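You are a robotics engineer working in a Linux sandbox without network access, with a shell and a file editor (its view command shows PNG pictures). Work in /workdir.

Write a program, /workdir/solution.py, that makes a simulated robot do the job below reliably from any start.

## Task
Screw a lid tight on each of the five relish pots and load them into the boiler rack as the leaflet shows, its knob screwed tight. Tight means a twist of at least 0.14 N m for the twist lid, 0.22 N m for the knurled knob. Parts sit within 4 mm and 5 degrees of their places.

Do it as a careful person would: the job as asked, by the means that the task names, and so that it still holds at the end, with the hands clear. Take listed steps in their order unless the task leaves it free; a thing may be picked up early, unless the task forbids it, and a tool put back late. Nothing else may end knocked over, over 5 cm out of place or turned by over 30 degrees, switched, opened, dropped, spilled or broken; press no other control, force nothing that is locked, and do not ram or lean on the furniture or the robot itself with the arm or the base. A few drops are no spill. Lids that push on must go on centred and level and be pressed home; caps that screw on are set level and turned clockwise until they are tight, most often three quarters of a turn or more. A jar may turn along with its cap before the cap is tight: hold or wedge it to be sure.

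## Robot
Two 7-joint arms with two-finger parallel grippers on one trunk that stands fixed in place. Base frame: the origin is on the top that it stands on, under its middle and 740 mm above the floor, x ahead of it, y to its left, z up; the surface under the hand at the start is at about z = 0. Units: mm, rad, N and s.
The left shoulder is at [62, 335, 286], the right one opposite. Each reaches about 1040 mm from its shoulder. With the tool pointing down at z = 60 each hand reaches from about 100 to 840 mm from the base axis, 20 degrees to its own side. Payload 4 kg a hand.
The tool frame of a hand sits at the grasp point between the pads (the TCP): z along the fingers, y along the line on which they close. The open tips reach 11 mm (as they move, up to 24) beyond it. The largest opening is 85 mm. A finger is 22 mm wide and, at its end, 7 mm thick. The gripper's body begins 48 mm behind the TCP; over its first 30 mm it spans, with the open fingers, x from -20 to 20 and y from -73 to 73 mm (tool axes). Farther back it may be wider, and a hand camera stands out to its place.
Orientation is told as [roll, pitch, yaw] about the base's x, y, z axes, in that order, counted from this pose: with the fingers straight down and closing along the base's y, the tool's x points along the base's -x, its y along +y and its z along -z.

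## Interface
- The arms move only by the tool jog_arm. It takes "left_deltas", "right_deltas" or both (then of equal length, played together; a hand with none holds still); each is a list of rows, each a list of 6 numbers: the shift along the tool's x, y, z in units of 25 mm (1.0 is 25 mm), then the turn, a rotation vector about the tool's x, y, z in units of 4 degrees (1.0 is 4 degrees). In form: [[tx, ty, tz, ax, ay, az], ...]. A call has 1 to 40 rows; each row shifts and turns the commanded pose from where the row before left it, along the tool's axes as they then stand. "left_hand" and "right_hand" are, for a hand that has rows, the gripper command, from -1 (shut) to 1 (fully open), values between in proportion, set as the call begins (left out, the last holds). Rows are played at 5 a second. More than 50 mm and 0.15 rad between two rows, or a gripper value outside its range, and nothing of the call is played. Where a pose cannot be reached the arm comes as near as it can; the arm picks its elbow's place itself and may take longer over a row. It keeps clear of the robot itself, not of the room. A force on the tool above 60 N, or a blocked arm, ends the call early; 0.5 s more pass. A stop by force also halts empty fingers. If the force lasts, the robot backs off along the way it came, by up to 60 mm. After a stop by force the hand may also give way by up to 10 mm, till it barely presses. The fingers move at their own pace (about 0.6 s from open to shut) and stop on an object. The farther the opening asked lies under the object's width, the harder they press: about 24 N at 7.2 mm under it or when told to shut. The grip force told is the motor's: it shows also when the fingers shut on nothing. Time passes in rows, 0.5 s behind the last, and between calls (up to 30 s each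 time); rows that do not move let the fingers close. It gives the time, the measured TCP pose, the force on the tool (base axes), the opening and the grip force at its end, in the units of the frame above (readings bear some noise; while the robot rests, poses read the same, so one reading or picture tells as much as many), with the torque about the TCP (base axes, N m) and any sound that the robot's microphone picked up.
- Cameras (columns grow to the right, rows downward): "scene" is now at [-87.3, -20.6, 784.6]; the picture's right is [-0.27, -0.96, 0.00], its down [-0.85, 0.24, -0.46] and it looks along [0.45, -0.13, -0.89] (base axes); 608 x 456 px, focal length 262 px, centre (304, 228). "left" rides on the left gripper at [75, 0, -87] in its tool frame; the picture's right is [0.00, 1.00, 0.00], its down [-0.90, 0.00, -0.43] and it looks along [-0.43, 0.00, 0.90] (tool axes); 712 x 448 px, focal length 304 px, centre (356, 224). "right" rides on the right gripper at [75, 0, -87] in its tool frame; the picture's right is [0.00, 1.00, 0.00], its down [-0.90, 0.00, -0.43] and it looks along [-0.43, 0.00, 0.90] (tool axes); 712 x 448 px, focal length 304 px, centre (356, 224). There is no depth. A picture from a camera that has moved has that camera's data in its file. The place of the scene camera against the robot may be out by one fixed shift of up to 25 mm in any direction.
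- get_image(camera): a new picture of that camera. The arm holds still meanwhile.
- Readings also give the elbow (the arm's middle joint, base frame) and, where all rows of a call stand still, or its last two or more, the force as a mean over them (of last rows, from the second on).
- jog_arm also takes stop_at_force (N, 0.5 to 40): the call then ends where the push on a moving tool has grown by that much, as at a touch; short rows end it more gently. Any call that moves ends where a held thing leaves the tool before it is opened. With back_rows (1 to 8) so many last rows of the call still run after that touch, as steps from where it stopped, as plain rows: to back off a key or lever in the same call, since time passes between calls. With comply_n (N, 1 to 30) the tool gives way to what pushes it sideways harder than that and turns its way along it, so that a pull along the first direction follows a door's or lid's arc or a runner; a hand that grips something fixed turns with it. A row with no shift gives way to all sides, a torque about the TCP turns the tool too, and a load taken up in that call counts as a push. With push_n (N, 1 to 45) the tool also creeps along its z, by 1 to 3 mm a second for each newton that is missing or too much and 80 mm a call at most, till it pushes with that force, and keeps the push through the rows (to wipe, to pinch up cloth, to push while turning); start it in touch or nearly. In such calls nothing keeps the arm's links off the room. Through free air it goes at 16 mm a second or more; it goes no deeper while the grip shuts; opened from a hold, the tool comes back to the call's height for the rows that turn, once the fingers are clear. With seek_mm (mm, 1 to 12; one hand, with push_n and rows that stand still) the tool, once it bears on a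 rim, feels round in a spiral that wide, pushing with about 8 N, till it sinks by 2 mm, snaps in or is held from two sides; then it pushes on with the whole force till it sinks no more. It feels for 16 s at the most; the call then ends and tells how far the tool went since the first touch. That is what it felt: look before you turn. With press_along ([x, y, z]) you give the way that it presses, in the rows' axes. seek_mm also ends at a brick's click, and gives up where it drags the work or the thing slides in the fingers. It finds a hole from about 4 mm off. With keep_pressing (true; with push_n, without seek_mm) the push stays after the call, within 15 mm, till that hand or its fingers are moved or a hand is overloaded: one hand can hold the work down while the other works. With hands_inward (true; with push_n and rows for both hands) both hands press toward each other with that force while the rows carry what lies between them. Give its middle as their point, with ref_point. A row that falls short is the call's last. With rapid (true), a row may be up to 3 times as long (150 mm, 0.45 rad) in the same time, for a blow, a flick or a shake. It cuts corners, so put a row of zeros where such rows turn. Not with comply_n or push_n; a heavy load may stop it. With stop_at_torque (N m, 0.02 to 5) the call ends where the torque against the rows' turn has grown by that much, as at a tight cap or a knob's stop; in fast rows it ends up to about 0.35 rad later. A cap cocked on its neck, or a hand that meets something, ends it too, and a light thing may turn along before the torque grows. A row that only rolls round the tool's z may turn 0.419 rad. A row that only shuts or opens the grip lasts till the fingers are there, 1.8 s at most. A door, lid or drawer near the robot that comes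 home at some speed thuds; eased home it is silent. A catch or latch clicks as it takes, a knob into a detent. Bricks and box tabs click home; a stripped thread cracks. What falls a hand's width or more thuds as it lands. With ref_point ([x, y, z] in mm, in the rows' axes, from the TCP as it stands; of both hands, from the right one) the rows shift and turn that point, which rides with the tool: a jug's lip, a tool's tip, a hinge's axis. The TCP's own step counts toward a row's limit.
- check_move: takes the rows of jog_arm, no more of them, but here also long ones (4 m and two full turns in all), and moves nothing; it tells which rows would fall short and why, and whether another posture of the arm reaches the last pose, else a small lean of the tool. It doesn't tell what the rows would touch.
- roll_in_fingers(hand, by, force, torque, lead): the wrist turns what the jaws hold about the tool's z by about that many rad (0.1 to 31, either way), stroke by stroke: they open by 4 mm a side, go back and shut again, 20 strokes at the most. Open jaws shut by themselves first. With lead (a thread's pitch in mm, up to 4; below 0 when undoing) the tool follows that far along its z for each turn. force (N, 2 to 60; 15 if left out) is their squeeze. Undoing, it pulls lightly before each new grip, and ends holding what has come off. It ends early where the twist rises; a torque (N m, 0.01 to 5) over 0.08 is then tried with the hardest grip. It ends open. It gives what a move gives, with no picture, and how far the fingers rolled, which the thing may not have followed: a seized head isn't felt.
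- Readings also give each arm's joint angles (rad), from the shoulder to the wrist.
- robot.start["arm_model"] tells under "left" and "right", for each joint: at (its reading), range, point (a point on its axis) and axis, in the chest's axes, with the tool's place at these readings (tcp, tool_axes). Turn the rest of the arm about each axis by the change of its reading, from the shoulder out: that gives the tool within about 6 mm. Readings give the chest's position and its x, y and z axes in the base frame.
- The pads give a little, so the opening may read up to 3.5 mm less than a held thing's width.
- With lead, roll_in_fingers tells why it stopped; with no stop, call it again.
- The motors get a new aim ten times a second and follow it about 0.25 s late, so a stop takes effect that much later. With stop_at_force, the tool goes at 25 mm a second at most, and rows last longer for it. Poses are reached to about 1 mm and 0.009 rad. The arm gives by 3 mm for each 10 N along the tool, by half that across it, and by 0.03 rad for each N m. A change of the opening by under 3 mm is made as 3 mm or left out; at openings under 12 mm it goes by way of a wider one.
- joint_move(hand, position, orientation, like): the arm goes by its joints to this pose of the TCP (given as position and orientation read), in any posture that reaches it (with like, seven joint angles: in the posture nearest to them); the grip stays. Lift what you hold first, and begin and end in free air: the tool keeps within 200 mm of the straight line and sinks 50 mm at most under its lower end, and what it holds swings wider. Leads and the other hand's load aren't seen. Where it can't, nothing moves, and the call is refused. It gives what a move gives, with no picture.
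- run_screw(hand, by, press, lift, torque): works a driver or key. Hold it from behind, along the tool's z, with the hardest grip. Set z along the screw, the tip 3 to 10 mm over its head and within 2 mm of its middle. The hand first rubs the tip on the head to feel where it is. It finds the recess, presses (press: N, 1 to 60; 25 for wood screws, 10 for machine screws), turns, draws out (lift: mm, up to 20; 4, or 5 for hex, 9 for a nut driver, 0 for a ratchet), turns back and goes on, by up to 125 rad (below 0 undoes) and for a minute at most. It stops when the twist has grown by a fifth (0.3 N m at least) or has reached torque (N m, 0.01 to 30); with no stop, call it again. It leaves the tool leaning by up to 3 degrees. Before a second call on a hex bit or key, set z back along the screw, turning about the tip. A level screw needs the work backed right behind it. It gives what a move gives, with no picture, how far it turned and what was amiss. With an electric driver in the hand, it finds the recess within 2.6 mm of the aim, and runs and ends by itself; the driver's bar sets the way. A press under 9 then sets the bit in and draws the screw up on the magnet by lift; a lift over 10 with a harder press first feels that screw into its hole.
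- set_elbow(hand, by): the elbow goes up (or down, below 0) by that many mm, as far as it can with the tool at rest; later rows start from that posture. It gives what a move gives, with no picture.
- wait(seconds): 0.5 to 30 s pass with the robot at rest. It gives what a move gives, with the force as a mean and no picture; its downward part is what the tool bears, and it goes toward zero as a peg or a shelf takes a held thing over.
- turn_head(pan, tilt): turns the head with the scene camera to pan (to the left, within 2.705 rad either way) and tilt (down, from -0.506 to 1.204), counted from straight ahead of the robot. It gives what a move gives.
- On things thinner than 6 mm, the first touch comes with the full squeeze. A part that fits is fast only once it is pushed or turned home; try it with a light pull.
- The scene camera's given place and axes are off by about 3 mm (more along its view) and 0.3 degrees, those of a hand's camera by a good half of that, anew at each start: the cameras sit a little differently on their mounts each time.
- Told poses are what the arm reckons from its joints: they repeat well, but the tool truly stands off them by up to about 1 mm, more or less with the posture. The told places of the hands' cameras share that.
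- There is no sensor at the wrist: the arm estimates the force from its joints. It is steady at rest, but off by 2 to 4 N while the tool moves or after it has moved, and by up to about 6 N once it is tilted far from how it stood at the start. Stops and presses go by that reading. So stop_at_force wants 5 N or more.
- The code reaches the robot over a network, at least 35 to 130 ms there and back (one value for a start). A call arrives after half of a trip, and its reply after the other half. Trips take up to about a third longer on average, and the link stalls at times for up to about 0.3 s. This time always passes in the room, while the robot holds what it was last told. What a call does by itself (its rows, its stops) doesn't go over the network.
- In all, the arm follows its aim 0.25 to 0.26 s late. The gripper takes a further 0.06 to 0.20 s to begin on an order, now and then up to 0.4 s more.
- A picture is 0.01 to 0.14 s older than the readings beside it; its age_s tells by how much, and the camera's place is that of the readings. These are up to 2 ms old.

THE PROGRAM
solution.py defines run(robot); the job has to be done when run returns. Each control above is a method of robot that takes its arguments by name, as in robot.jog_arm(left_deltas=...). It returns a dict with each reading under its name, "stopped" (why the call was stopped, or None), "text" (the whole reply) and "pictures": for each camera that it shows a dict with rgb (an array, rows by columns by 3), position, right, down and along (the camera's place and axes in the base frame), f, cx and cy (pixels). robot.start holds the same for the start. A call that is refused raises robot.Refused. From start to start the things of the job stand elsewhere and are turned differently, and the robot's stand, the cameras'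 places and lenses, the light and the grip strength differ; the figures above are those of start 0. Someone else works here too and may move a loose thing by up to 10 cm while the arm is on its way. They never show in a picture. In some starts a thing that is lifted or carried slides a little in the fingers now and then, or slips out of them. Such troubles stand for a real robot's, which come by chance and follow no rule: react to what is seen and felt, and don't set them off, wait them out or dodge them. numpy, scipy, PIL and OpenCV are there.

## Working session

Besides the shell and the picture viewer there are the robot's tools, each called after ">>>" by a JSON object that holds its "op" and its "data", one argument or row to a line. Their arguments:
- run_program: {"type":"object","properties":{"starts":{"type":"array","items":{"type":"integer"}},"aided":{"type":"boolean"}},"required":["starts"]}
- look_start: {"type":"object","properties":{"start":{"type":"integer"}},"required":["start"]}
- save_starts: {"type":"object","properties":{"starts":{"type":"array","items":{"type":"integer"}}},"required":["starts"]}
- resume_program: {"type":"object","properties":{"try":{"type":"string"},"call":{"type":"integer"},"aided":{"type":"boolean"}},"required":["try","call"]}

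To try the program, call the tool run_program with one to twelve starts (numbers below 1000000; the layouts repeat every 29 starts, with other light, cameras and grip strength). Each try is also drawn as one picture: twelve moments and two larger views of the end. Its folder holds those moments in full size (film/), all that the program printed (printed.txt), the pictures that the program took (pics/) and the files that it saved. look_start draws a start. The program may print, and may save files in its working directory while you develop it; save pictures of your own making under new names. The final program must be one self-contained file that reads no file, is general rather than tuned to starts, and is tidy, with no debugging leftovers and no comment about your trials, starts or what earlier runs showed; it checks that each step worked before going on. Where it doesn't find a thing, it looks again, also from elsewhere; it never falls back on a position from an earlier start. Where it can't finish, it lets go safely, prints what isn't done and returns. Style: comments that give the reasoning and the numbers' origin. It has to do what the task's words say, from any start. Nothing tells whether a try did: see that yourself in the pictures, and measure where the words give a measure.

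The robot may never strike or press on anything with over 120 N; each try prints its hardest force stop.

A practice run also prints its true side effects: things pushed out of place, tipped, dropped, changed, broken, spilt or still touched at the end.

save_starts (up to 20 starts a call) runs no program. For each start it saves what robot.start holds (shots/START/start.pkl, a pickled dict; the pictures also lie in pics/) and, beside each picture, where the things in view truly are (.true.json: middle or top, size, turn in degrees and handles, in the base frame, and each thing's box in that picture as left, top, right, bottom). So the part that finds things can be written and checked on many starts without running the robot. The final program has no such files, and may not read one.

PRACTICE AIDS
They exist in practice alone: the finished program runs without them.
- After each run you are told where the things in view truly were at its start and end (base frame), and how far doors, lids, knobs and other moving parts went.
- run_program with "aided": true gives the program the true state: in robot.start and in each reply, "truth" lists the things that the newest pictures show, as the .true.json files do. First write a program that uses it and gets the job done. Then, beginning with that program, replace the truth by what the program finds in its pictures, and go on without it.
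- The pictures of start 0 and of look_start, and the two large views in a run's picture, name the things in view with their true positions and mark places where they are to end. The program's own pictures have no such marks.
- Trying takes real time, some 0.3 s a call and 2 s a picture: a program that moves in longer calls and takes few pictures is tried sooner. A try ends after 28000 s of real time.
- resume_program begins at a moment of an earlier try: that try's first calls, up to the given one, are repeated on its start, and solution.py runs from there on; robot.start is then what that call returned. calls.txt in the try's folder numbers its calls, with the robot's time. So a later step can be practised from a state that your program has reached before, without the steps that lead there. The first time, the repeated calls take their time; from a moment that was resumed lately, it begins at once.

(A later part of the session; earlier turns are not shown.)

>>> {"op": "run_program", "data": {
  "starts": [307,308,309,310,311,312,313,314,315,316,317,318],
  "aided": false
}}

```text
start 307: the program ran to its end; ended at 1100 s after 596 calls; force stops 0; side effects: none; picture: runs/076_start307/film.png
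truly, at the start (base frame, mm): boiler rack middle [300.0, 80.0, 52.0], turned -90.0 degrees; ring divider middle [431.0, -326.0, 26.0], turned -50.0 degrees; relish pot middle [251.0, 371.0, 34.0], turned -97.0 degrees; relish pot middle [335.0, 280.0, 34.0], turned 123.0 degrees; relish pot middle [480.0, 434.0, 34.0], turned 110.0 degrees; relish pot middle [383.0, 376.0, 34.0], turned -46.0 degrees; relish pot middle [193.0, 524.0, 34.0], turned -43.0 degrees; clamp disc middle [335.0, 545.0, 9.0], turned -76.0 degrees; twist lid middle [451.0, -34.0, 6.0], turned -66.0 degrees; twist lid middle [354.0, -157.0, 6.0], turned -11.0 degrees; twist lid middle [365.0, -62.0, 6.0], turned 173.0 degrees; twist lid middle [140.0, -1.0, 6.0], turned 50.0 degrees; twist lid middle [442.0, 219.0, 6.0], turned 76.0 degrees; knurled knob middle [147.0, -91.0, 17.0], turned 135.0 degrees; leaflet middle [629.0, 111.0, 133.0], turned -93.0 degrees
truly, at the end (base frame, mm): boiler rack middle [300.0, 80.0, 52.0], turned -90.0 degrees; ring divider middle [299.0, 74.0, 30.0], turned -20.0 degrees; relish pot middle [285.0, 133.0, 38.0], turned -172.0 degrees; relish pot middle [347.0, 111.0, 38.0], turned -169.0 degrees; relish pot middle [282.0, 27.0, 38.0], turned 6.0 degrees; relish pot middle [245.0, 80.0, 38.0], turned -45.0 degrees; relish pot middle [346.0, 45.0, 38.0], turned -116.0 degrees; clamp disc middle [300.0, 80.0, 84.0], turned -158.0 degrees; twist lid middle [245.0, 80.0, 69.0], turned 151.0 degrees; twist lid middle [346.0, 45.0, 69.0], turned -66.0 degrees; twist lid middle [347.0, 111.0, 69.0], turned 92.0 degrees; twist lid middle [285.0, 133.0, 69.0], turned -82.0 degrees; twist lid middle [282.0, 27.0, 69.0], turned -9.0 degrees; knurled knob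 middle [300.0, 80.0, 110.0], turned -100.0 degrees
The rack is loaded.

start 308: the program ran to its end; ended at 1156 s after 627 calls; force stops 0; side effects: none; picture: runs/076_start308/film.png
truly, at the start (base frame, mm): boiler rack middle [358.0, -137.0, 52.0], turned 179.0 degrees; ring divider middle [370.0, -549.0, 26.0], turned -109.0 degrees; relish pot middle [191.0, 57.0, 34.0], turned -87.0 degrees; relish pot middle [272.0, 168.0, 34.0], turned -99.0 degrees; relish pot middle [435.0, 15.0, 34.0], turned -158.0 degrees; relish pot middle [146.0, 158.0, 34.0], turned 171.0 degrees; relish pot middle [338.0, 38.0, 34.0], turned -12.0 degrees; clamp disc middle [463.0, 188.0, 9.0], turned -179.0 degrees; twist lid middle [136.0, -241.0, 6.0], turned 0.0 degrees; twist lid middle [123.0, -133.0, 6.0], turned 117.0 degrees; twist lid middle [408.0, -378.0, 6.0], turned -84.0 degrees; twist lid middle [316.0, -300.0, 6.0], turned -52.0 degrees; knurled knob middle [162.0, -362.0, 17.0], turned 170.0 degrees; leaflet middle [627.0, -177.0, 133.0], turned -92.0 degrees
truly, at the end (base frame, mm): boiler rack middle [359.0, -137.0, 52.0], turned 179.0 degrees; ring divider middle [356.0, -142.0, 30.0], turned -38.0 degrees; relish pot middle [325.0, -181.0, 38.0], turned -77.0 degrees; relish pot middle [391.0, -184.0, 38.0], turned -99.0 degrees; relish pot middle [361.0, -82.0, 38.0], turned -94.0 degrees; relish pot middle [412.0, -122.0, 38.0], turned -89.0 degrees; relish pot middle [308.0, -119.0, 38.0], turned -52.0 degrees; clamp disc middle [358.0, -138.0, 84.0], turned 142.0 degrees; twist lid middle [325.0, -181.0, 69.0], turned -132.0 degrees; twist lid middle [308.0, -119.0, 69.0], turned 111.0 degrees; twist lid middle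 [412.0, -122.0, 69.0], turned -122.0 degrees; twist lid middle [391.0, -184.0, 69.0], turned -126.0 degrees; twist lid middle [361.0, -82.0, 69.0], turned -52.0 degrees; knurled knob middle [359.0, -137.0, 110.0], turned 20.0 degrees
The rack is loaded.

start 309: the program ran to its end; ended at 1117 s after 593 calls; force stops 0; side effects: none; picture: runs/076_start309/film.png
truly, at the start (base frame, mm): boiler rack middle [297.0, -153.0, 52.0], turned 91.0 degrees; ring divider middle [270.0, -560.0, 26.0], turned 146.0 degrees; relish pot middle [218.0, 23.0, 34.0], turned -39.0 degrees; relish pot middle [65.0, 187.0, 34.0], turned -152.0 degrees; relish pot middle [194.0, 171.0, 34.0], turned -90.0 degrees; relish pot middle [403.0, 93.0, 34.0], turned 83.0 degrees; relish pot middle [283.0, 179.0, 34.0], turned -131.0 degrees; clamp disc middle [231.0, 371.0, 9.0], turned 15.0 degrees; twist lid middle [245.0, -318.0, 6.0], turned -150.0 degrees; twist lid middle [149.0, -216.0, 6.0], turned -64.0 degrees; twist lid middle [164.0, -353.0, 6.0], turned -173.0 degrees; twist lid middle [434.0, -349.0, 6.0], turned -57.0 degrees; twist lid middle [444.0, -257.0, 6.0], turned -170.0 degrees; knurled knob middle [340.0, -346.0, 17.0], turned 39.0 degrees; leaflet middle [629.0, -143.0, 133.0], turned -78.0 degrees
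truly, at the end (base frame, mm): boiler rack middle [297.0, -153.0, 52.0], turned 91.0 degrees; ring divider middle [292.0, -149.0, 30.0], turned -125.0 degrees; relish pot middle [250.0, -120.0, 38.0], turned -128.0 degrees; relish pot middle [314.0, -98.0, 38.0], turned -144.0 degrees; relish pot middle [353.0, -152.0, 38.0], turned -29.0 degrees; relish pot middle [315.0, -206.0, 38.0], turned 155.0 degrees; relish pot middle [251.0, -186.0, 38.0], turned 141.0 degrees; clamp disc middle [297.0, -152.0, 84.0], turned -62.0 degrees; twist lid middle [315.0, -206.0, 69.0], turned 144.0 degrees; twist lid middle [250.0, -120.0, 69.0], turned 180.0 degrees; twist lid middle [314.0, -98.0, 69.0], turned 154.0 degrees; twist lid middle [353.0, -152.0, 69.0], turned -143.0 degrees; twist lid middle [251.0, -186.0, 69.0], turned 138.0 degrees; knurled knob middle [297.0, -153.0, 110.0], turned 173.0 degrees
The rack is loaded.

start 310: the program ran to its end; ended at 1385 s after 798 calls; force stops 0; side effects: none; picture: runs/076_start310/film.png
truly, at the start (base frame, mm): boiler rack middle [477.0, 80.0, 52.0], turned -179.0 degrees; ring divider middle [43.0, 158.0, 26.0], turned -12.0 degrees; relish pot middle [631.0, 5.0, 34.0], turned 174.0 degrees; relish pot middle [718.0, 260.0, 34.0], turned 125.0 degrees; relish pot middle [774.0, 62.0, 34.0], turned 58.0 degrees; relish pot middle [762.0, -102.0, 34.0], turned 64.0 degrees; relish pot middle [627.0, 255.0, 34.0], turned -52.0 degrees; clamp disc middle [946.0, -1.0, 9.0], turned -166.0 degrees; twist lid middle [315.0, 116.0, 6.0], turned 100.0 degrees; twist lid middle [193.0, 77.0, 6.0], turned -16.0 degrees; twist lid middle [284.0, 195.0, 6.0], turned 176.0 degrees; twist lid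 middle [188.0, -151.0, 6.0], turned 27.0 degrees; twist lid middle [326.0, -3.0, 6.0], turned -149.0 degrees; knurled knob middle [249.0, -1.0, 17.0], turned 106.0 degrees; leaflet middle [472.0, -214.0, 133.0], turned -177.0 degrees
truly, at the end (base frame, mm): boiler rack middle [477.0, 80.0, 52.0], turned -179.0 degrees; ring divider middle [472.0, 82.0, 30.0], turned -108.0 degrees; relish pot middle [510.0, 36.0, 38.0], turned -63.0 degrees; relish pot middle [425.0, 98.0, 38.0], turned 134.0 degrees; relish pot middle [477.0, 136.0, 38.0], turned 6.0 degrees; relish pot middle [444.0, 35.0, 38.0], turned 113.0 degrees; relish pot middle [530.0, 98.0, 38.0], turned -3.0 degrees; clamp disc middle [476.0, 81.0, 84.0], turned -176.0 degrees; twist lid middle [510.0, 36.0, 69.0], turned 3.0 degrees; twist lid middle [425.0, 98.0, 69.0], turned -51.0 degrees; twist lid middle [477.0, 136.0, 69.0], turned 124.0 degrees; twist lid middle [444.0, 35.0, 69.0], turned 68.0 degrees; twist lid middle [530.0, 98.0, 69.0], turned -173.0 degrees; knurled knob middle [477.0, 80.0, 110.0], turned -130.0 degrees; leaflet middle [472.0, -214.0, 133.0], turned -177.0 degrees
setting the lids: the left arm stopped in row 6 (left hand): the held thing left the tool; the commanded pose is now the measured one
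The rack is loaded.

start 311: the program ran to its end; ended at 1175 s after 653 calls; force stops 0; side effects: none; picture: runs/076_start311/film.png
truly, at the start (base frame, mm): boiler rack middle [470.0, -50.0, 52.0], turned 0.0 degrees; ring divider middle [912.0, -102.0, 26.0], turned -83.0 degrees; relish pot middle [311.0, -125.0, 34.0], turned -111.0 degrees; relish pot middle [-1.0, -100.0, 34.0], turned 76.0 degrees; relish pot middle [87.0, -81.0, 34.0], turned -108.0 degrees; relish pot middle [279.0, -36.0, 34.0], turned -23.0 degrees; relish pot middle [311.0, -316.0, 34.0], turned 111.0 degrees; clamp disc middle [90.0, 161.0, 9.0], turned 163.0 degrees; twist lid middle [543.0, -221.0, 6.0], turned 148.0 degrees; twist lid middle [863.0, 81.0, 6.0], turned -131.0 degrees; twist lid middle [715.0, -128.0, 6.0], turned -80.0 degrees; twist lid middle [751.0, 35.0, 6.0], turned -164.0 degrees; twist lid middle [274.0, 59.0, 6.0], turned -9.0 degrees; knurled knob middle [610.0, 89.0, 17.0], turned 41.0 degrees; leaflet middle [546.0, 262.0, 133.0], turned 0.0 degrees
truly, at the end (base frame, mm): boiler rack middle [470.0, -50.0, 52.0], turned 0.0 degrees; ring divider middle [465.0, -52.0, 30.0], turned -72.0 degrees; relish pot middle [524.0, -68.0, 38.0], turned 169.0 degrees; relish pot middle [471.0, -106.0, 38.0], turned -145.0 degrees; relish pot middle [437.0, -4.0, 38.0], turned 58.0 degrees; relish pot middle [418.0, -67.0, 38.0], turned 134.0 degrees; clamp disc middle [470.0, -50.0, 84.0], turned 141.0 degrees; twist lid middle [504.0, -5.0, 69.0], turned 99.0 degrees; twist lid middle [524.0, -68.0, 69.0], turned 174.0 degrees; twist lid middle [418.0, -67.0, 69.0], turned -170.0 degrees; twist lid middle [471.0, -106.0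, 69.0], turned 79.0 degrees; twist lid middle [437.0, -4.0, 69.0], turned -126.0 degrees; knurled knob middle [470.0, -50.0, 110.0], turned 136.0 degrees; leaflet middle [546.0, 262.0, 133.0], turned 0.0 degrees
The rack is loaded.

start 312: the program ran to its end; ended at 1073 s after 575 calls; force stops 0; side effects: none; picture: runs/076_start312/film.png
truly, at the start (base frame, mm): boiler rack middle [336.0, 185.0, 52.0], turned -105.0 degrees; ring divider middle [375.0, -293.0, 26.0], turned -32.0 degrees; relish pot middle [444.0, 467.0, 34.0], turned 28.0 degrees; relish pot middle [176.0, 369.0, 34.0], turned -13.0 degrees; relish pot middle [431.0, 351.0, 34.0], turned -70.0 degrees; relish pot middle [313.0, 373.0, 34.0], turned -71.0 degrees; relish pot middle [330.0, 474.0, 34.0], turned 97.0 degrees; clamp disc middle [453.0, 639.0, 9.0], turned -36.0 degrees; twist lid middle [134.0, 138.0, 6.0], turned 85.0 degrees; twist lid middle [230.0, -77.0, 6.0], turned -70.0 degrees; twist lid middle [131.0, 26.0, 6.0], turned 56.0 degrees; twist lid middle [392.0, -69.0, 6.0], turned -86.0 degrees; twist lid middle [312.0, -23.0, 6.0], turned -78.0 degrees; knurled knob middle [400.0, 7.0, 17.0], turned -161.0 degrees; leaflet middle [620.0, 240.0, 133.0], turned -84.0 degrees
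truly, at the end (base frame, mm): boiler rack middle [336.0, 185.0, 52.0], turned -105.0 degrees; ring divider middle [340.0, 181.0, 30.0], turned 39.0 degrees; relish pot middle [389.0, 204.0, 38.0], turned 47.0 degrees; relish pot middle [305.0, 140.0, 38.0], turned 88.0 degrees; relish pot middle [283.0, 199.0, 38.0], turned -75.0 degrees; relish pot middle [335.0, 242.0, 38.0], turned -143.0 degrees; relish pot middle [371.0, 142.0, 38.0], turned 37.0 degrees; clamp disc middle [335.0, 185.0, 84.0], turned -102.0 degrees; twist lid middle [335.0, 242.0, 69.0], turned 21.0 degrees; twist lid middle [389.0, 204.0, 69.0], turned 172.0 degrees; twist lid middle [305.0, 140.0, 69.0], turned -16.0 degrees; twist lid middle [371.0, 142.0, 69.0], turned -167.0 degrees; twist lid middle [283.0, 199.0, 69.0], turned -139.0 degrees; knurled knob middle [336.0, 185.0, 110.0], turned -52.0 degrees; leaflet middle [529.0, -730.0, 133.0], turned -90.0 degrees
The rack is loaded.

start 313: the program ran to its end; ended at 1126 s after 659 calls; force stops 0; side effects: none; picture: runs/076_start313/film.png
truly, at the start (base frame, mm): boiler rack middle [523.0, 37.0, 52.0], turned -178.0 degrees; ring divider middle [56.0, 166.0, 26.0], turned 169.0 degrees; relish pot middle [624.0, 232.0, 34.0], turned 80.0 degrees; relish pot middle [718.0, 239.0, 34.0], turned -96.0 degrees; relish pot middle [901.0, 91.0, 34.0], turned 65.0 degrees; relish pot middle [747.0, 71.0, 34.0], turned -110.0 degrees; relish pot middle [694.0, -75.0, 34.0], turned 45.0 degrees; clamp disc middle [896.0, -60.0, 9.0], turned 44.0 degrees; twist lid middle [428.0, 210.0, 6.0], turned -20.0 degrees; twist lid middle [277.0, 147.0, 6.0], turned -168.0 degrees; twist lid middle [367.0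, 29.0, 6.0], turned 163.0 degrees; twist lid middle [346.0, -72.0, 6.0], turned 180.0 degrees; twist lid middle [255.0, -73.0, 6.0], turned 178.0 degrees; knurled knob middle [523.0, 225.0, 17.0], turned -51.0 degrees; leaflet middle [528.0, -285.0, 133.0], turned -173.0 degrees
truly, at the end (base frame, mm): boiler rack middle [523.0, 36.0, 52.0], turned -178.0 degrees; ring divider middle [522.0, 42.0, 30.0], turned -178.0 degrees; relish pot middle [521.0, 91.0, 38.0], turned 24.0 degrees; relish pot middle [491.0, -9.0, 38.0], turned 161.0 degrees; relish pot middle [558.0, -9.0, 38.0], turned 47.0 degrees; relish pot middle [469.0, 53.0, 38.0], turned -94.0 degrees; relish pot middle [574.0, 54.0, 38.0], turned 59.0 degrees; clamp disc middle [522.0, 36.0, 84.0], turned 43.0 degrees; twist lid middle [521.0, 91.0, 69.0], turned -78.0 degrees; twist lid middle [491.0, -9.0, 69.0], turned 111.0 degrees; twist lid middle [574.0, 54.0, 69.0], turned 143.0 degrees; twist lid middle [469.0, 53.0, 69.0], turned 130.0 degrees; twist lid middle [558.0, -9.0, 69.0], turned 96.0 degrees; knurled knob middle [523.0, 36.0, 110.0], turned 24.0 degrees; leaflet middle [528.0, -285.0, 133.0], turned -173.0 degrees
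The rack is loaded.

start 314: the program ran to its end; ended at 1193 s after 687 calls; force stops 0; side effects: none; picture: runs/076_start314/film.png
truly, at the start (base frame, mm): boiler rack middle [470.0, -65.0, 52.0], turned -2.0 degrees; ring divider middle [889.0, -102.0, 26.0], turned -84.0 degrees; relish pot middle [301.0, -37.0, 34.0], turned -17.0 degrees; relish pot middle [385.0, -232.0, 34.0], turned 60.0 degrees; relish pot middle [119.0, -186.0, 34.0], turned 140.0 degrees; relish pot middle [107.0, -70.0, 34.0], turned 96.0 degrees; relish pot middle [377.0, 85.0, 34.0], turned -61.0 degrees; clamp disc middle [106.0, 154.0, 9.0], turned 56.0 degrees; twist lid middle [619.0, -305.0, 6.0], turned -23.0 degrees; twist lid middle [627.0, 60.0, 6.0], turned 90.0 degrees; twist lid middle [526.0, 90.0, 6.0], turned -5.0 degrees; twist lid middle [677.0, -44.0, 6.0], turned -176.0 degrees; twist lid middle [745.0, 51.0, 6.0], turned -138.0 degrees; knurled knob middle [497.0, -298.0, 17.0], turned 122.0 degrees; leaflet middle [444.0, 287.0, 133.0], turned -1.0 degrees
truly, at the end (base frame, mm): boiler rack middle [471.0, -66.0, 52.0], turned -2.0 degrees; ring divider middle [466.0, -67.0, 30.0], turned -73.0 degrees; relish pot middle [505.0, -22.0, 38.0], turned 8.0 degrees; relish pot middle [418.0, -82.0, 38.0], turned 79.0 degrees; relish pot middle [524.0, -85.0, 38.0], turned -176.0 degrees; relish pot middle [470.0, -121.0, 38.0], turned 115.0 degrees; relish pot middle [440.0, -20.0, 38.0], turned 31.0 degrees; clamp disc middle [470.0, -66.0, 84.0], turned 3.0 degrees; twist lid middle [470.0, -121.0, 69.0], turned -100.0 degrees; twist lid middle [440.0, -20.0, 69.0], turned -20.0 degrees; twist lid middle [505.0, -22.0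, 69.0], turned -92.0 degrees; twist lid middle [418.0, -82.0, 69.0], turned 95.0 degrees; twist lid middle [524.0, -85.0, 69.0], turned 173.0 degrees; knurled knob middle [471.0, -66.0, 110.0], turned -114.0 degrees; leaflet middle [444.0, 287.0, 133.0], turned -1.0 degrees
The rack is loaded.

start 315: the program ran to its end; ended at 1243 s after 693 calls; force stops 0; side effects: none; picture: runs/076_start315/film.png
truly, at the start (base frame, mm): boiler rack middle [462.0, -61.0, 52.0], turned 3.0 degrees; ring divider middle [934.0, -44.0, 26.0], turned 31.0 degrees; relish pot middle [282.0, -245.0, 34.0], turned -92.0 degrees; relish pot middle [147.0, -17.0, 34.0], turned -89.0 degrees; relish pot middle [-8.0, -151.0, 34.0], turned -164.0 degrees; relish pot middle [251.0, 29.0, 34.0], turned 0.0 degrees; relish pot middle [294.0, -111.0, 34.0], turned 147.0 degrees; clamp disc middle [102.0, 190.0, 9.0], turned -7.0 degrees; twist lid middle [649.0, -70.0, 6.0], turned -35.0 degrees; twist lid middle [611.0, 118.0, 6.0], turned 57.0 degrees; twist lid middle [428.0, 113.0, 6.0], turned 121.0 degrees; twist lid middle [713.0, -219.0, 6.0], turned 153.0 degrees; twist lid middle [485.0, -281.0, 6.0], turned 43.0 degrees; knurled knob middle [772.0, 68.0, 17.0], turned -124.0 degrees; leaflet middle [502.0, 273.0, 133.0], turned 1.0 degrees
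truly, at the end (base frame, mm): boiler rack middle [462.0, -61.0, 52.0], turned 3.0 degrees; ring divider middle [465.0, -55.0, 30.0], turned 147.0 degrees; relish pot middle [411.0, -79.0, 38.0], turned -83.0 degrees; relish pot middle [465.0, -115.0, 38.0], turned -7.0 degrees; relish pot middle [516.0, -74.0, 38.0], turned -66.0 degrees; relish pot middle [427.0, -17.0, 38.0], turned 87.0 degrees; relish pot middle [493.0, -12.0, 38.0], turned 173.0 degrees; clamp disc middle [462.0, -60.0, 84.0], turned 22.0 degrees; twist lid middle [427.0, -17.0, 69.0], turned -99.0 degrees; twist lid middle [465.0, -115.0, 69.0], turned -73.0 degrees; twist lid middle [493.0, -12.0, 69.0], turned 30.0 degrees; twist lid middle [516.0, -74.0, 69.0], turned 132.0 degrees; twist lid middle [411.0, -79.0, 69.0], turned -33.0 degrees; knurled knob middle [462.0, -61.0, 110.0], turned -55.0 degrees; leaflet middle [502.0, 273.0, 133.0], turned 1.0 degrees
The rack is loaded.

start 316: the program ran to its end; ended at 1121 s after 604 calls; force stops 0; side effects: none; picture: runs/076_start316/film.png
truly, at the start (base frame, mm): boiler rack middle [300.0, 180.0, 52.0], turned -90.0 degrees; ring divider middle [435.0, -210.0, 26.0], turned -99.0 degrees; relish pot middle [161.0, 329.0, 34.0], turned 148.0 degrees; relish pot middle [366.0, 410.0, 34.0], turned -87.0 degrees; relish pot middle [253.0, 355.0, 34.0], turned 150.0 degrees; clamp disc middle [375.0, 586.0, 9.0], turned 179.0 degrees; twist lid middle [221.0, -100.0, 6.0], turned -54.0 degrees; twist lid middle [473.0, 43.0, 6.0], turned -110.0 degrees; twist lid middle [303.0, -13.0, 6.0], turned 166.0 degrees; twist lid middle [143.0, 237.0, 6.0], turned -98.0 degrees; twist lid middle [179.0,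 1.0, 6.0], turned -136.0 degrees; knurled knob middle [443.0, -64.0, 17.0], turned 65.0 degrees; leaflet middle [630.0, 172.0, 133.0], turned -91.0 degrees
truly, at the end (base frame, mm): boiler rack middle [300.0, 180.0, 52.0], turned -90.0 degrees; ring divider middle [299.0, 175.0, 30.0], turned -19.0 degrees; relish pot middle [246.0, 181.0, 38.0], turned 162.0 degrees; relish pot middle [282.0, 128.0, 38.0], turned 177.0 degrees; relish pot middle [347.0, 146.0, 38.0], turned 58.0 degrees; relish pot middle [284.0, 235.0, 38.0], turned 86.0 degrees; relish pot middle [346.0, 214.0, 38.0], turned 136.0 degrees; clamp disc middle [300.0, 180.0, 84.0], turned 107.0 degrees; twist lid middle [346.0, 214.0, 69.0], turned -131.0 degrees; twist lid middle [347.0, 146.0, 69.0], turned 180.0 degrees; twist lid middle [246.0, 181.0, 69.0], turned 124.0 degrees; twist lid middle [284.0, 235.0, 69.0], turned -53.0 degrees; twist lid middle [282.0, 128.0, 69.0], turned 152.0 degrees; knurled knob middle [300.0, 180.0, 110.0], turned 173.0 degrees; leaflet middle [529.0, -730.0, 133.0], turned -90.0 degrees
The rack is loaded.

start 317: the program ran to its end; ended at 1144 s after 630 calls; force stops 0; side effects: none; picture: runs/076_start317/film.png
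truly, at the start (base frame, mm): boiler rack middle [275.0, -17.0, 52.0], turned -97.0 degrees; ring divider middle [444.0, -432.0, 26.0], turned 129.0 degrees; relish pot middle [382.0, 208.0, 34.0], turned -89.0 degrees; relish pot middle [263.0, 148.0, 34.0], turned -80.0 degrees; relish pot middle [160.0, 308.0, 34.0], turned 108.0 degrees; relish pot middle [294.0, 292.0, 34.0], turned 100.0 degrees; relish pot middle [495.0, 245.0, 34.0], turned -122.0 degrees; clamp disc middle [464.0, 392.0, 9.0], turned 25.0 degrees; twist lid middle [225.0, -339.0, 6.0], turned 179.0 degrees; twist lid middle [149.0, -273.0, 6.0], turned -85.0 degrees; twist lid middle [263.0, -180.0, 6.0], turned -108.0 degrees; twist lid middle [400.0, -199.0, 6.0], turned -76.0 degrees; twist lid middle [96.0, -73.0, 6.0], turned -108.0 degrees; knurled knob middle [431.0, -108.0, 17.0], turned 166.0 degrees; leaflet middle [638.0, -30.0, 133.0], turned -94.0 degrees
truly, at the end (base frame, mm): boiler rack middle [275.0, -17.0, 52.0], turned -98.0 degrees; ring divider middle [275.0, -11.0, 30.0], turned -171.0 degrees; relish pot middle [220.0, -9.0, 38.0], turned -52.0 degrees; relish pot middle [266.0, 39.0, 38.0], turned -35.0 degrees; relish pot middle [327.0, 10.0, 38.0], turned 129.0 degrees; relish pot middle [252.0, -66.0, 38.0], turned 3.0 degrees; relish pot middle [316.0, -56.0, 38.0], turned -125.0 degrees; clamp disc middle [276.0, -16.0, 84.0], turned -42.0 degrees; twist lid middle [327.0, 10.0, 69.0], turned 109.0 degrees; twist lid middle [316.0, -56.0, 69.0], turned -145.0 degrees; twist lid middle [266.0, 39.0, 69.0], turned -133.0 degrees; twist lid middle [252.0, -66.0, 69.0], turned -126.0 degrees; twist lid middle [220.0, -9.0, 69.0], turned 164.0 degrees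; knurled knob middle [275.0, -17.0, 110.0], turned -110.0 degrees
The rack is loaded.

start 318: the program ran to its end; ended at 1187 s after 672 calls; force stops 0; side effects: none; picture: runs/076_start318/film.png
truly, at the start (base frame, mm): boiler rack middle [501.0, -41.0, 52.0], turned 88.0 degrees; ring divider middle [906.0, -132.0, 26.0], turned 82.0 degrees; relish pot middle [260.0, -31.0, 34.0], turned -88.0 degrees; relish pot middle [353.0, -131.0, 34.0], turned -66.0 degrees; relish pot middle [266.0, -227.0, 34.0], turned 124.0 degrees; relish pot middle [377.0, -280.0, 34.0], turned -56.0 degrees; relish pot middle [183.0, 78.0, 34.0], turned -180.0 degrees; clamp disc middle [114.0, -198.0, 9.0], turned 92.0 degrees; twist lid middle [628.0, -379.0, 6.0], turned 91.0 degrees; twist lid middle [778.0, 90.0, 6.0], turned 45.0 degrees; twist lid middle [479.0, -235.0, 6.0], turned -116.0 degrees; twist lid middle [676.0, -125.0, 6.0], turned -72.0 degrees; twist lid middle [672.0, -21.0, 6.0], turned -45.0 degrees; knurled knob middle [663.0, -216.0, 17.0], turned 15.0 degrees; leaflet middle [478.0, 205.0, 133.0], turned -6.0 degrees
truly, at the end (base frame, mm): boiler rack middle [502.0, -42.0, 52.0], turned 88.0 degrees; ring divider middle [498.0, -38.0, 30.0], turned -128.0 degrees; relish pot middle [459.0, -7.0, 38.0], turned -173.0 degrees; relish pot middle [522.0, 11.0, 38.0], turned -19.0 degrees; relish pot middle [517.0, -95.0, 38.0], turned -143.0 degrees; relish pot middle [456.0, -73.0, 38.0], turned -17.0 degrees; relish pot middle [559.0, -45.0, 38.0], turned 121.0 degrees; clamp disc middle [502.0, -42.0, 84.0], turned 57.0 degrees; twist lid middle [559.0, -45.0, 69.0], turned 10.0 degrees; twist lid middle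 [517.0, -95.0, 69.0], turned -63.0 degrees; twist lid middle [456.0, -73.0, 69.0], turned 179.0 degrees; twist lid middle [459.0, -7.0, 69.0], turned -130.0 degrees; twist lid middle [522.0, 11.0, 69.0], turned -91.0 degrees; knurled knob middle [502.0, -42.0, 110.0], turned 136.0 degrees; leaflet middle [478.0, 205.0, 133.0], turned -6.0 degrees
The rack is loaded.
```

```bash
cd /workdir && cat > dev/final076.py <<'E'
import numpy as np
D={307:((300,80,-90),-20,[(245,80),(346,45),(347,111),(285,133),(282,27)],(300,80),(300,80)),
308:((359,-137,179),-38,[(325,-181),(308,-119),(412,-122),(391,-184),(361,-82)],(358,-138),(359,-137)),
309:((297,-153,91),-125,[(315,-206),(250,-120),(314,-98),(353,-152),(251,-186)],(297,-152),(297,-153)),
310:((477,80,-179),-108,[(510,36),(425,98),(477,136),(444,35),(530,98)],(476,81),(477,80)),
311:((470,-50,0),-72,[(504,-5),(524,-68),(418,-67),(471,-106),(437,-4)],(470,-50),(470,-50)),
312:((336,185,-105),39,[(335,242),(389,204),(305,140),(371,142),(283,199)],(335,185),(336,185)),
313:((523,36,-178),-178,[(521,91),(491,-9),(574,54),(469,53),(558,-9)],(522,36),(523,36)),
314:((471,-66,-2),-73,[(470,-121),(440,-20),(505,-22),(418,-82),(524,-85)],(470,-66),(471,-66)),
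315:((462,-61,3),147,[(427,-17),(465,-115),(493,-12),(516,-74),(411,-79)],(462,-60),(462,-61)),
316:((300,180,-90),-19,[(346,214),(347,146),(246,181),(284,235),(282,128)],(300,180),(300,180)),
317:((275,-17,-98),-171,[(327,10),(316,-56),(266,39),(252,-66),(220,-9)],(276,-16),(275,-17)),
318:((502,-42,88),-128,[(559,-45),(517,-95),(456,-73),(459,-7),(522,11)],(502,-42),(502,-42))}
for s,(R,v,L,d,k) in D.items():
    seats=np.array([[R[0]+56*np.cos(a),R[1]+56*np.sin(a)] for a in np.radians(R[2]-90+72*np.arange(5))])
    print(s,'divider',(v-R[2]+36)%72-36,'deg; pots',[round(float(np.linalg.norm(seats-np.array(l),axis=1).min()),1) for l in L],
      'disc',round(float(np.hypot(d[0]-R[0],d[1]-R[1])),1),'knob',round(float(np.hypot(k[0]-R[0],k[1]-R[1])),1))
E
python dev/final076.py; cmp solution.py runs/076_start318/solution.py && echo "solution.py is the one that ran"; grep -v "rack is loaded" runs/07[56]_*/printed.txt | cut -c1-200 | head
```

```text
307 divider -2 deg; pots [1.0, 2.2, 2.6, 2.3, 0.7] disc 0.0 knob 0.0
308 divider -1 deg; pots [0.8, 2.0, 1.5, 1.1, 1.4] disc 1.4 knob 0.0
309 divider 0 deg; pots [0.2, 1.4, 1.6, 0.0, 1.5] disc 1.0 knob 0.0
310 divider -1 deg; pots [1.0, 2.2, 1.0, 1.2, 0.2] disc 1.4 knob 0.0
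311 divider 0 deg; pots [1.1, 1.0, 1.3, 1.0, 0.7] disc 0.0 knob 0.0
312 divider 0 deg; pots [2.2, 1.3, 2.0, 0.6, 1.2] disc 1.0 knob 0.0
313 divider 0 deg; pots [1.0, 1.6, 2.0, 1.6, 1.0] disc 1.0 knob 0.0
314 divider 1 deg; pots [1.4, 0.5, 0.5, 1.0, 0.4] disc 1.0 knob 0.0
315 divider 0 deg; pots [0.5, 1.9, 2.1, 1.5, 2.4] disc 1.0 knob 0.0
316 divider -1 deg; pots [1.3, 2.0, 2.2, 2.2, 1.4] disc 0.0 knob 0.0
317 divider -1 deg; pots [2.7, 0.7, 1.1, 2.0, 0.5] disc 1.4 knob 0.0
318 divider 0 deg; pots [1.5, 0.9, 0.5, 1.2, 0.9] disc 0.0 knob 0.0
solution.py is the one that ran
runs/076_start310/printed.txt:setting the lids: the left arm stopped in row 6 (left hand): the held thing left the tool; the commanded pose is now the measured one
```

View /workdir/runs/076_start312/film.png

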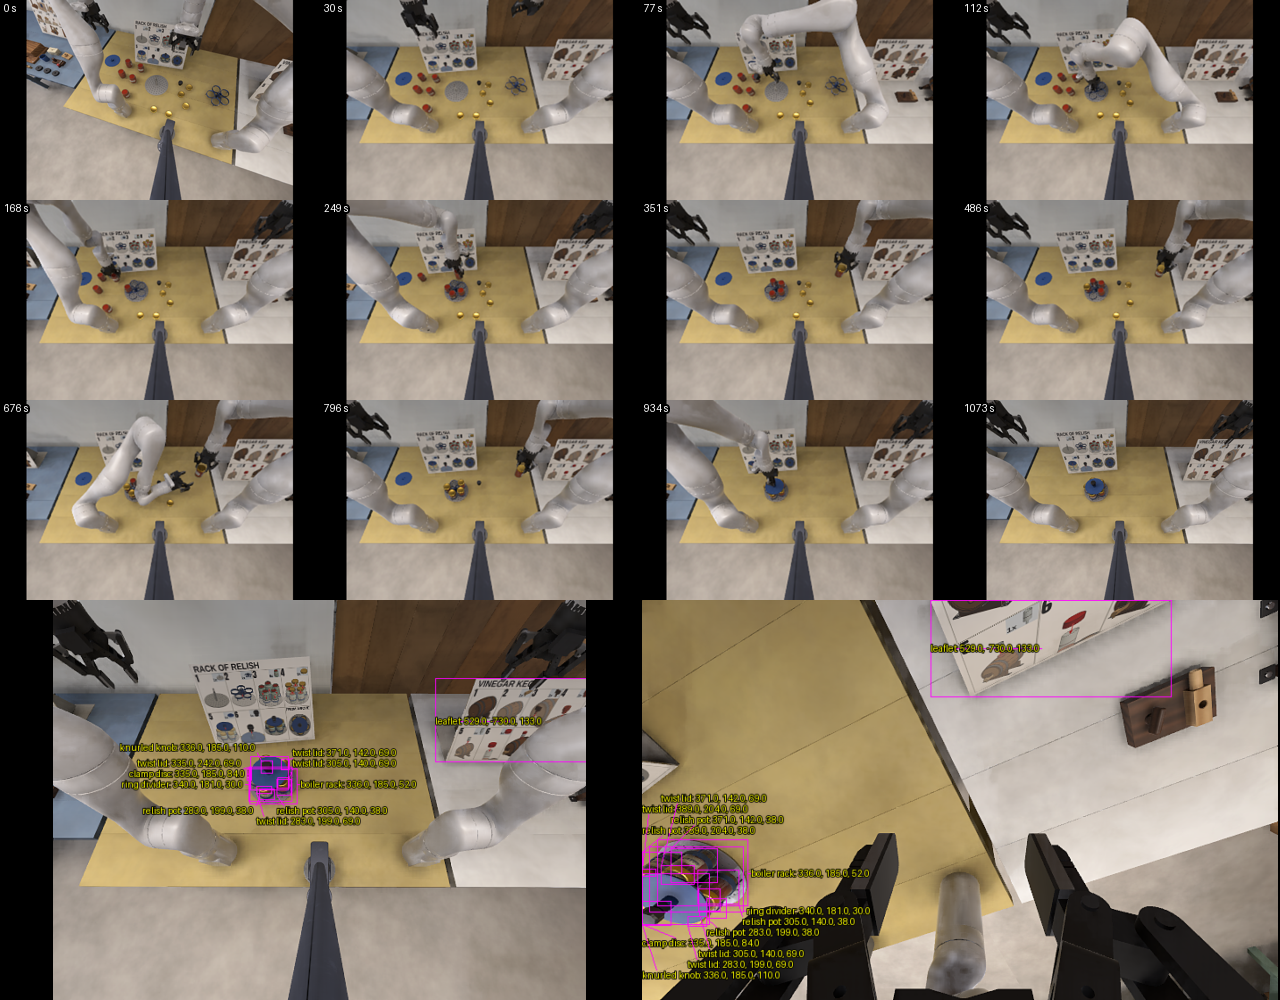

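View /workdir/runs/076_start316/film.png

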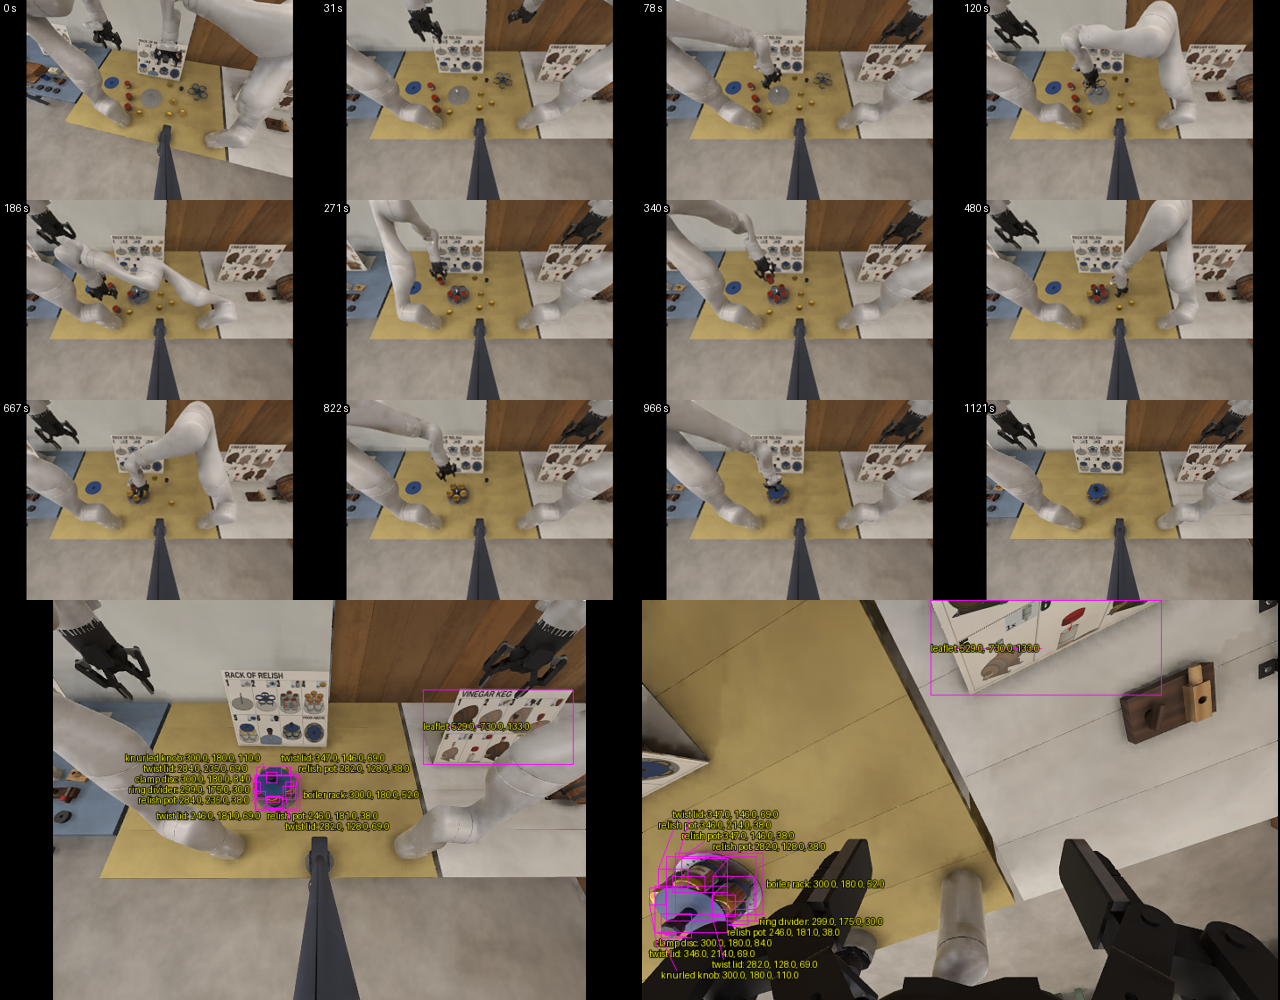

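View /workdir/runs/076_start310/film.png

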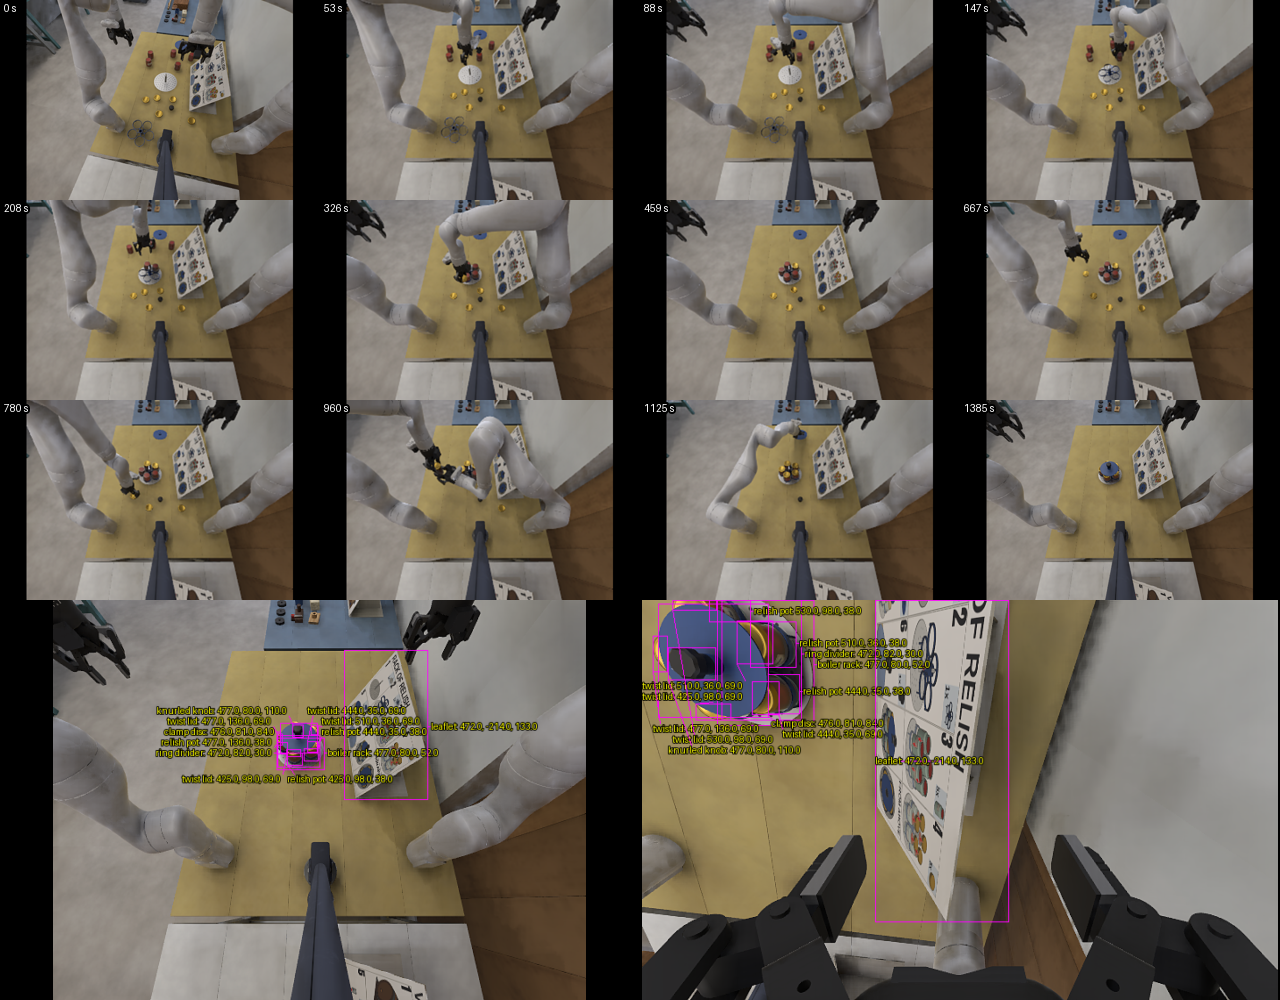

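```bash
cd /workdir && cut -c1-230 runs/049_start223/printed.txt | head -12; echo; cut -c1-200 runs/049_start217/printed.txt | head -4; cmp solution.py src_076/final_solution.py && python -c "import solution; print('final build in place', callable(solution.run))"
```

```text
setting the lids: the lid does not go down to its seat
retrieving a part: the right arm stopped in row 3 (right hand): the force on the tool passed its limit at 71 N (the readings are from after the stop); the commanded pose is now the measured one
retrieving a part: the left arm stopped in row 9 (left hand): the force on the tool passed its limit at 65 N (the readings are from after the stop); the commanded pose is now the measured one
retrieving a part: the right arm stopped in row 7 (right hand): the force on the tool passed its limit at 70 N (the readings are from after the stop); the commanded pose is now the measured one
retrieving a part: the left arm stopped in row 12 (left hand): the force on the tool passed its limit at 67 N (the readings are from after the stop); the commanded pose is now the measured one
retrieving a part: the right arm stopped in row 2 (right hand): the force on the tool passed its limit at 62 N (the readings are from after the stop); the commanded pose is now the measured one
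retrieving a part: the left arm stopped in row 10 (left hand): the force on the tool passed its limit at 68 N (the readings are from after the stop); the commanded pose is now the measured one
retrieving a part: the left arm stopped in row 28 (left hand): the force on the tool passed its limit at 69 N (the readings are from after the stop); the commanded pose is now the measured one
retrieving a part: the right arm stopped in row 6 (right hand): the force on the tool passed its limit at 63 N (the readings are from after the stop); the commanded pose is now the measured one
Not done: retrieving a part, setting the lids, setting the disc, setting the knob, tightening the knob

seating a pot: the left arm stopped in row 8 (left hand): the held thing left the tool; the commanded pose is now the measured one
retrieving a part: joint_move was refused: it found no way there; nothing moved
The rack is loaded.
final build in place True
```

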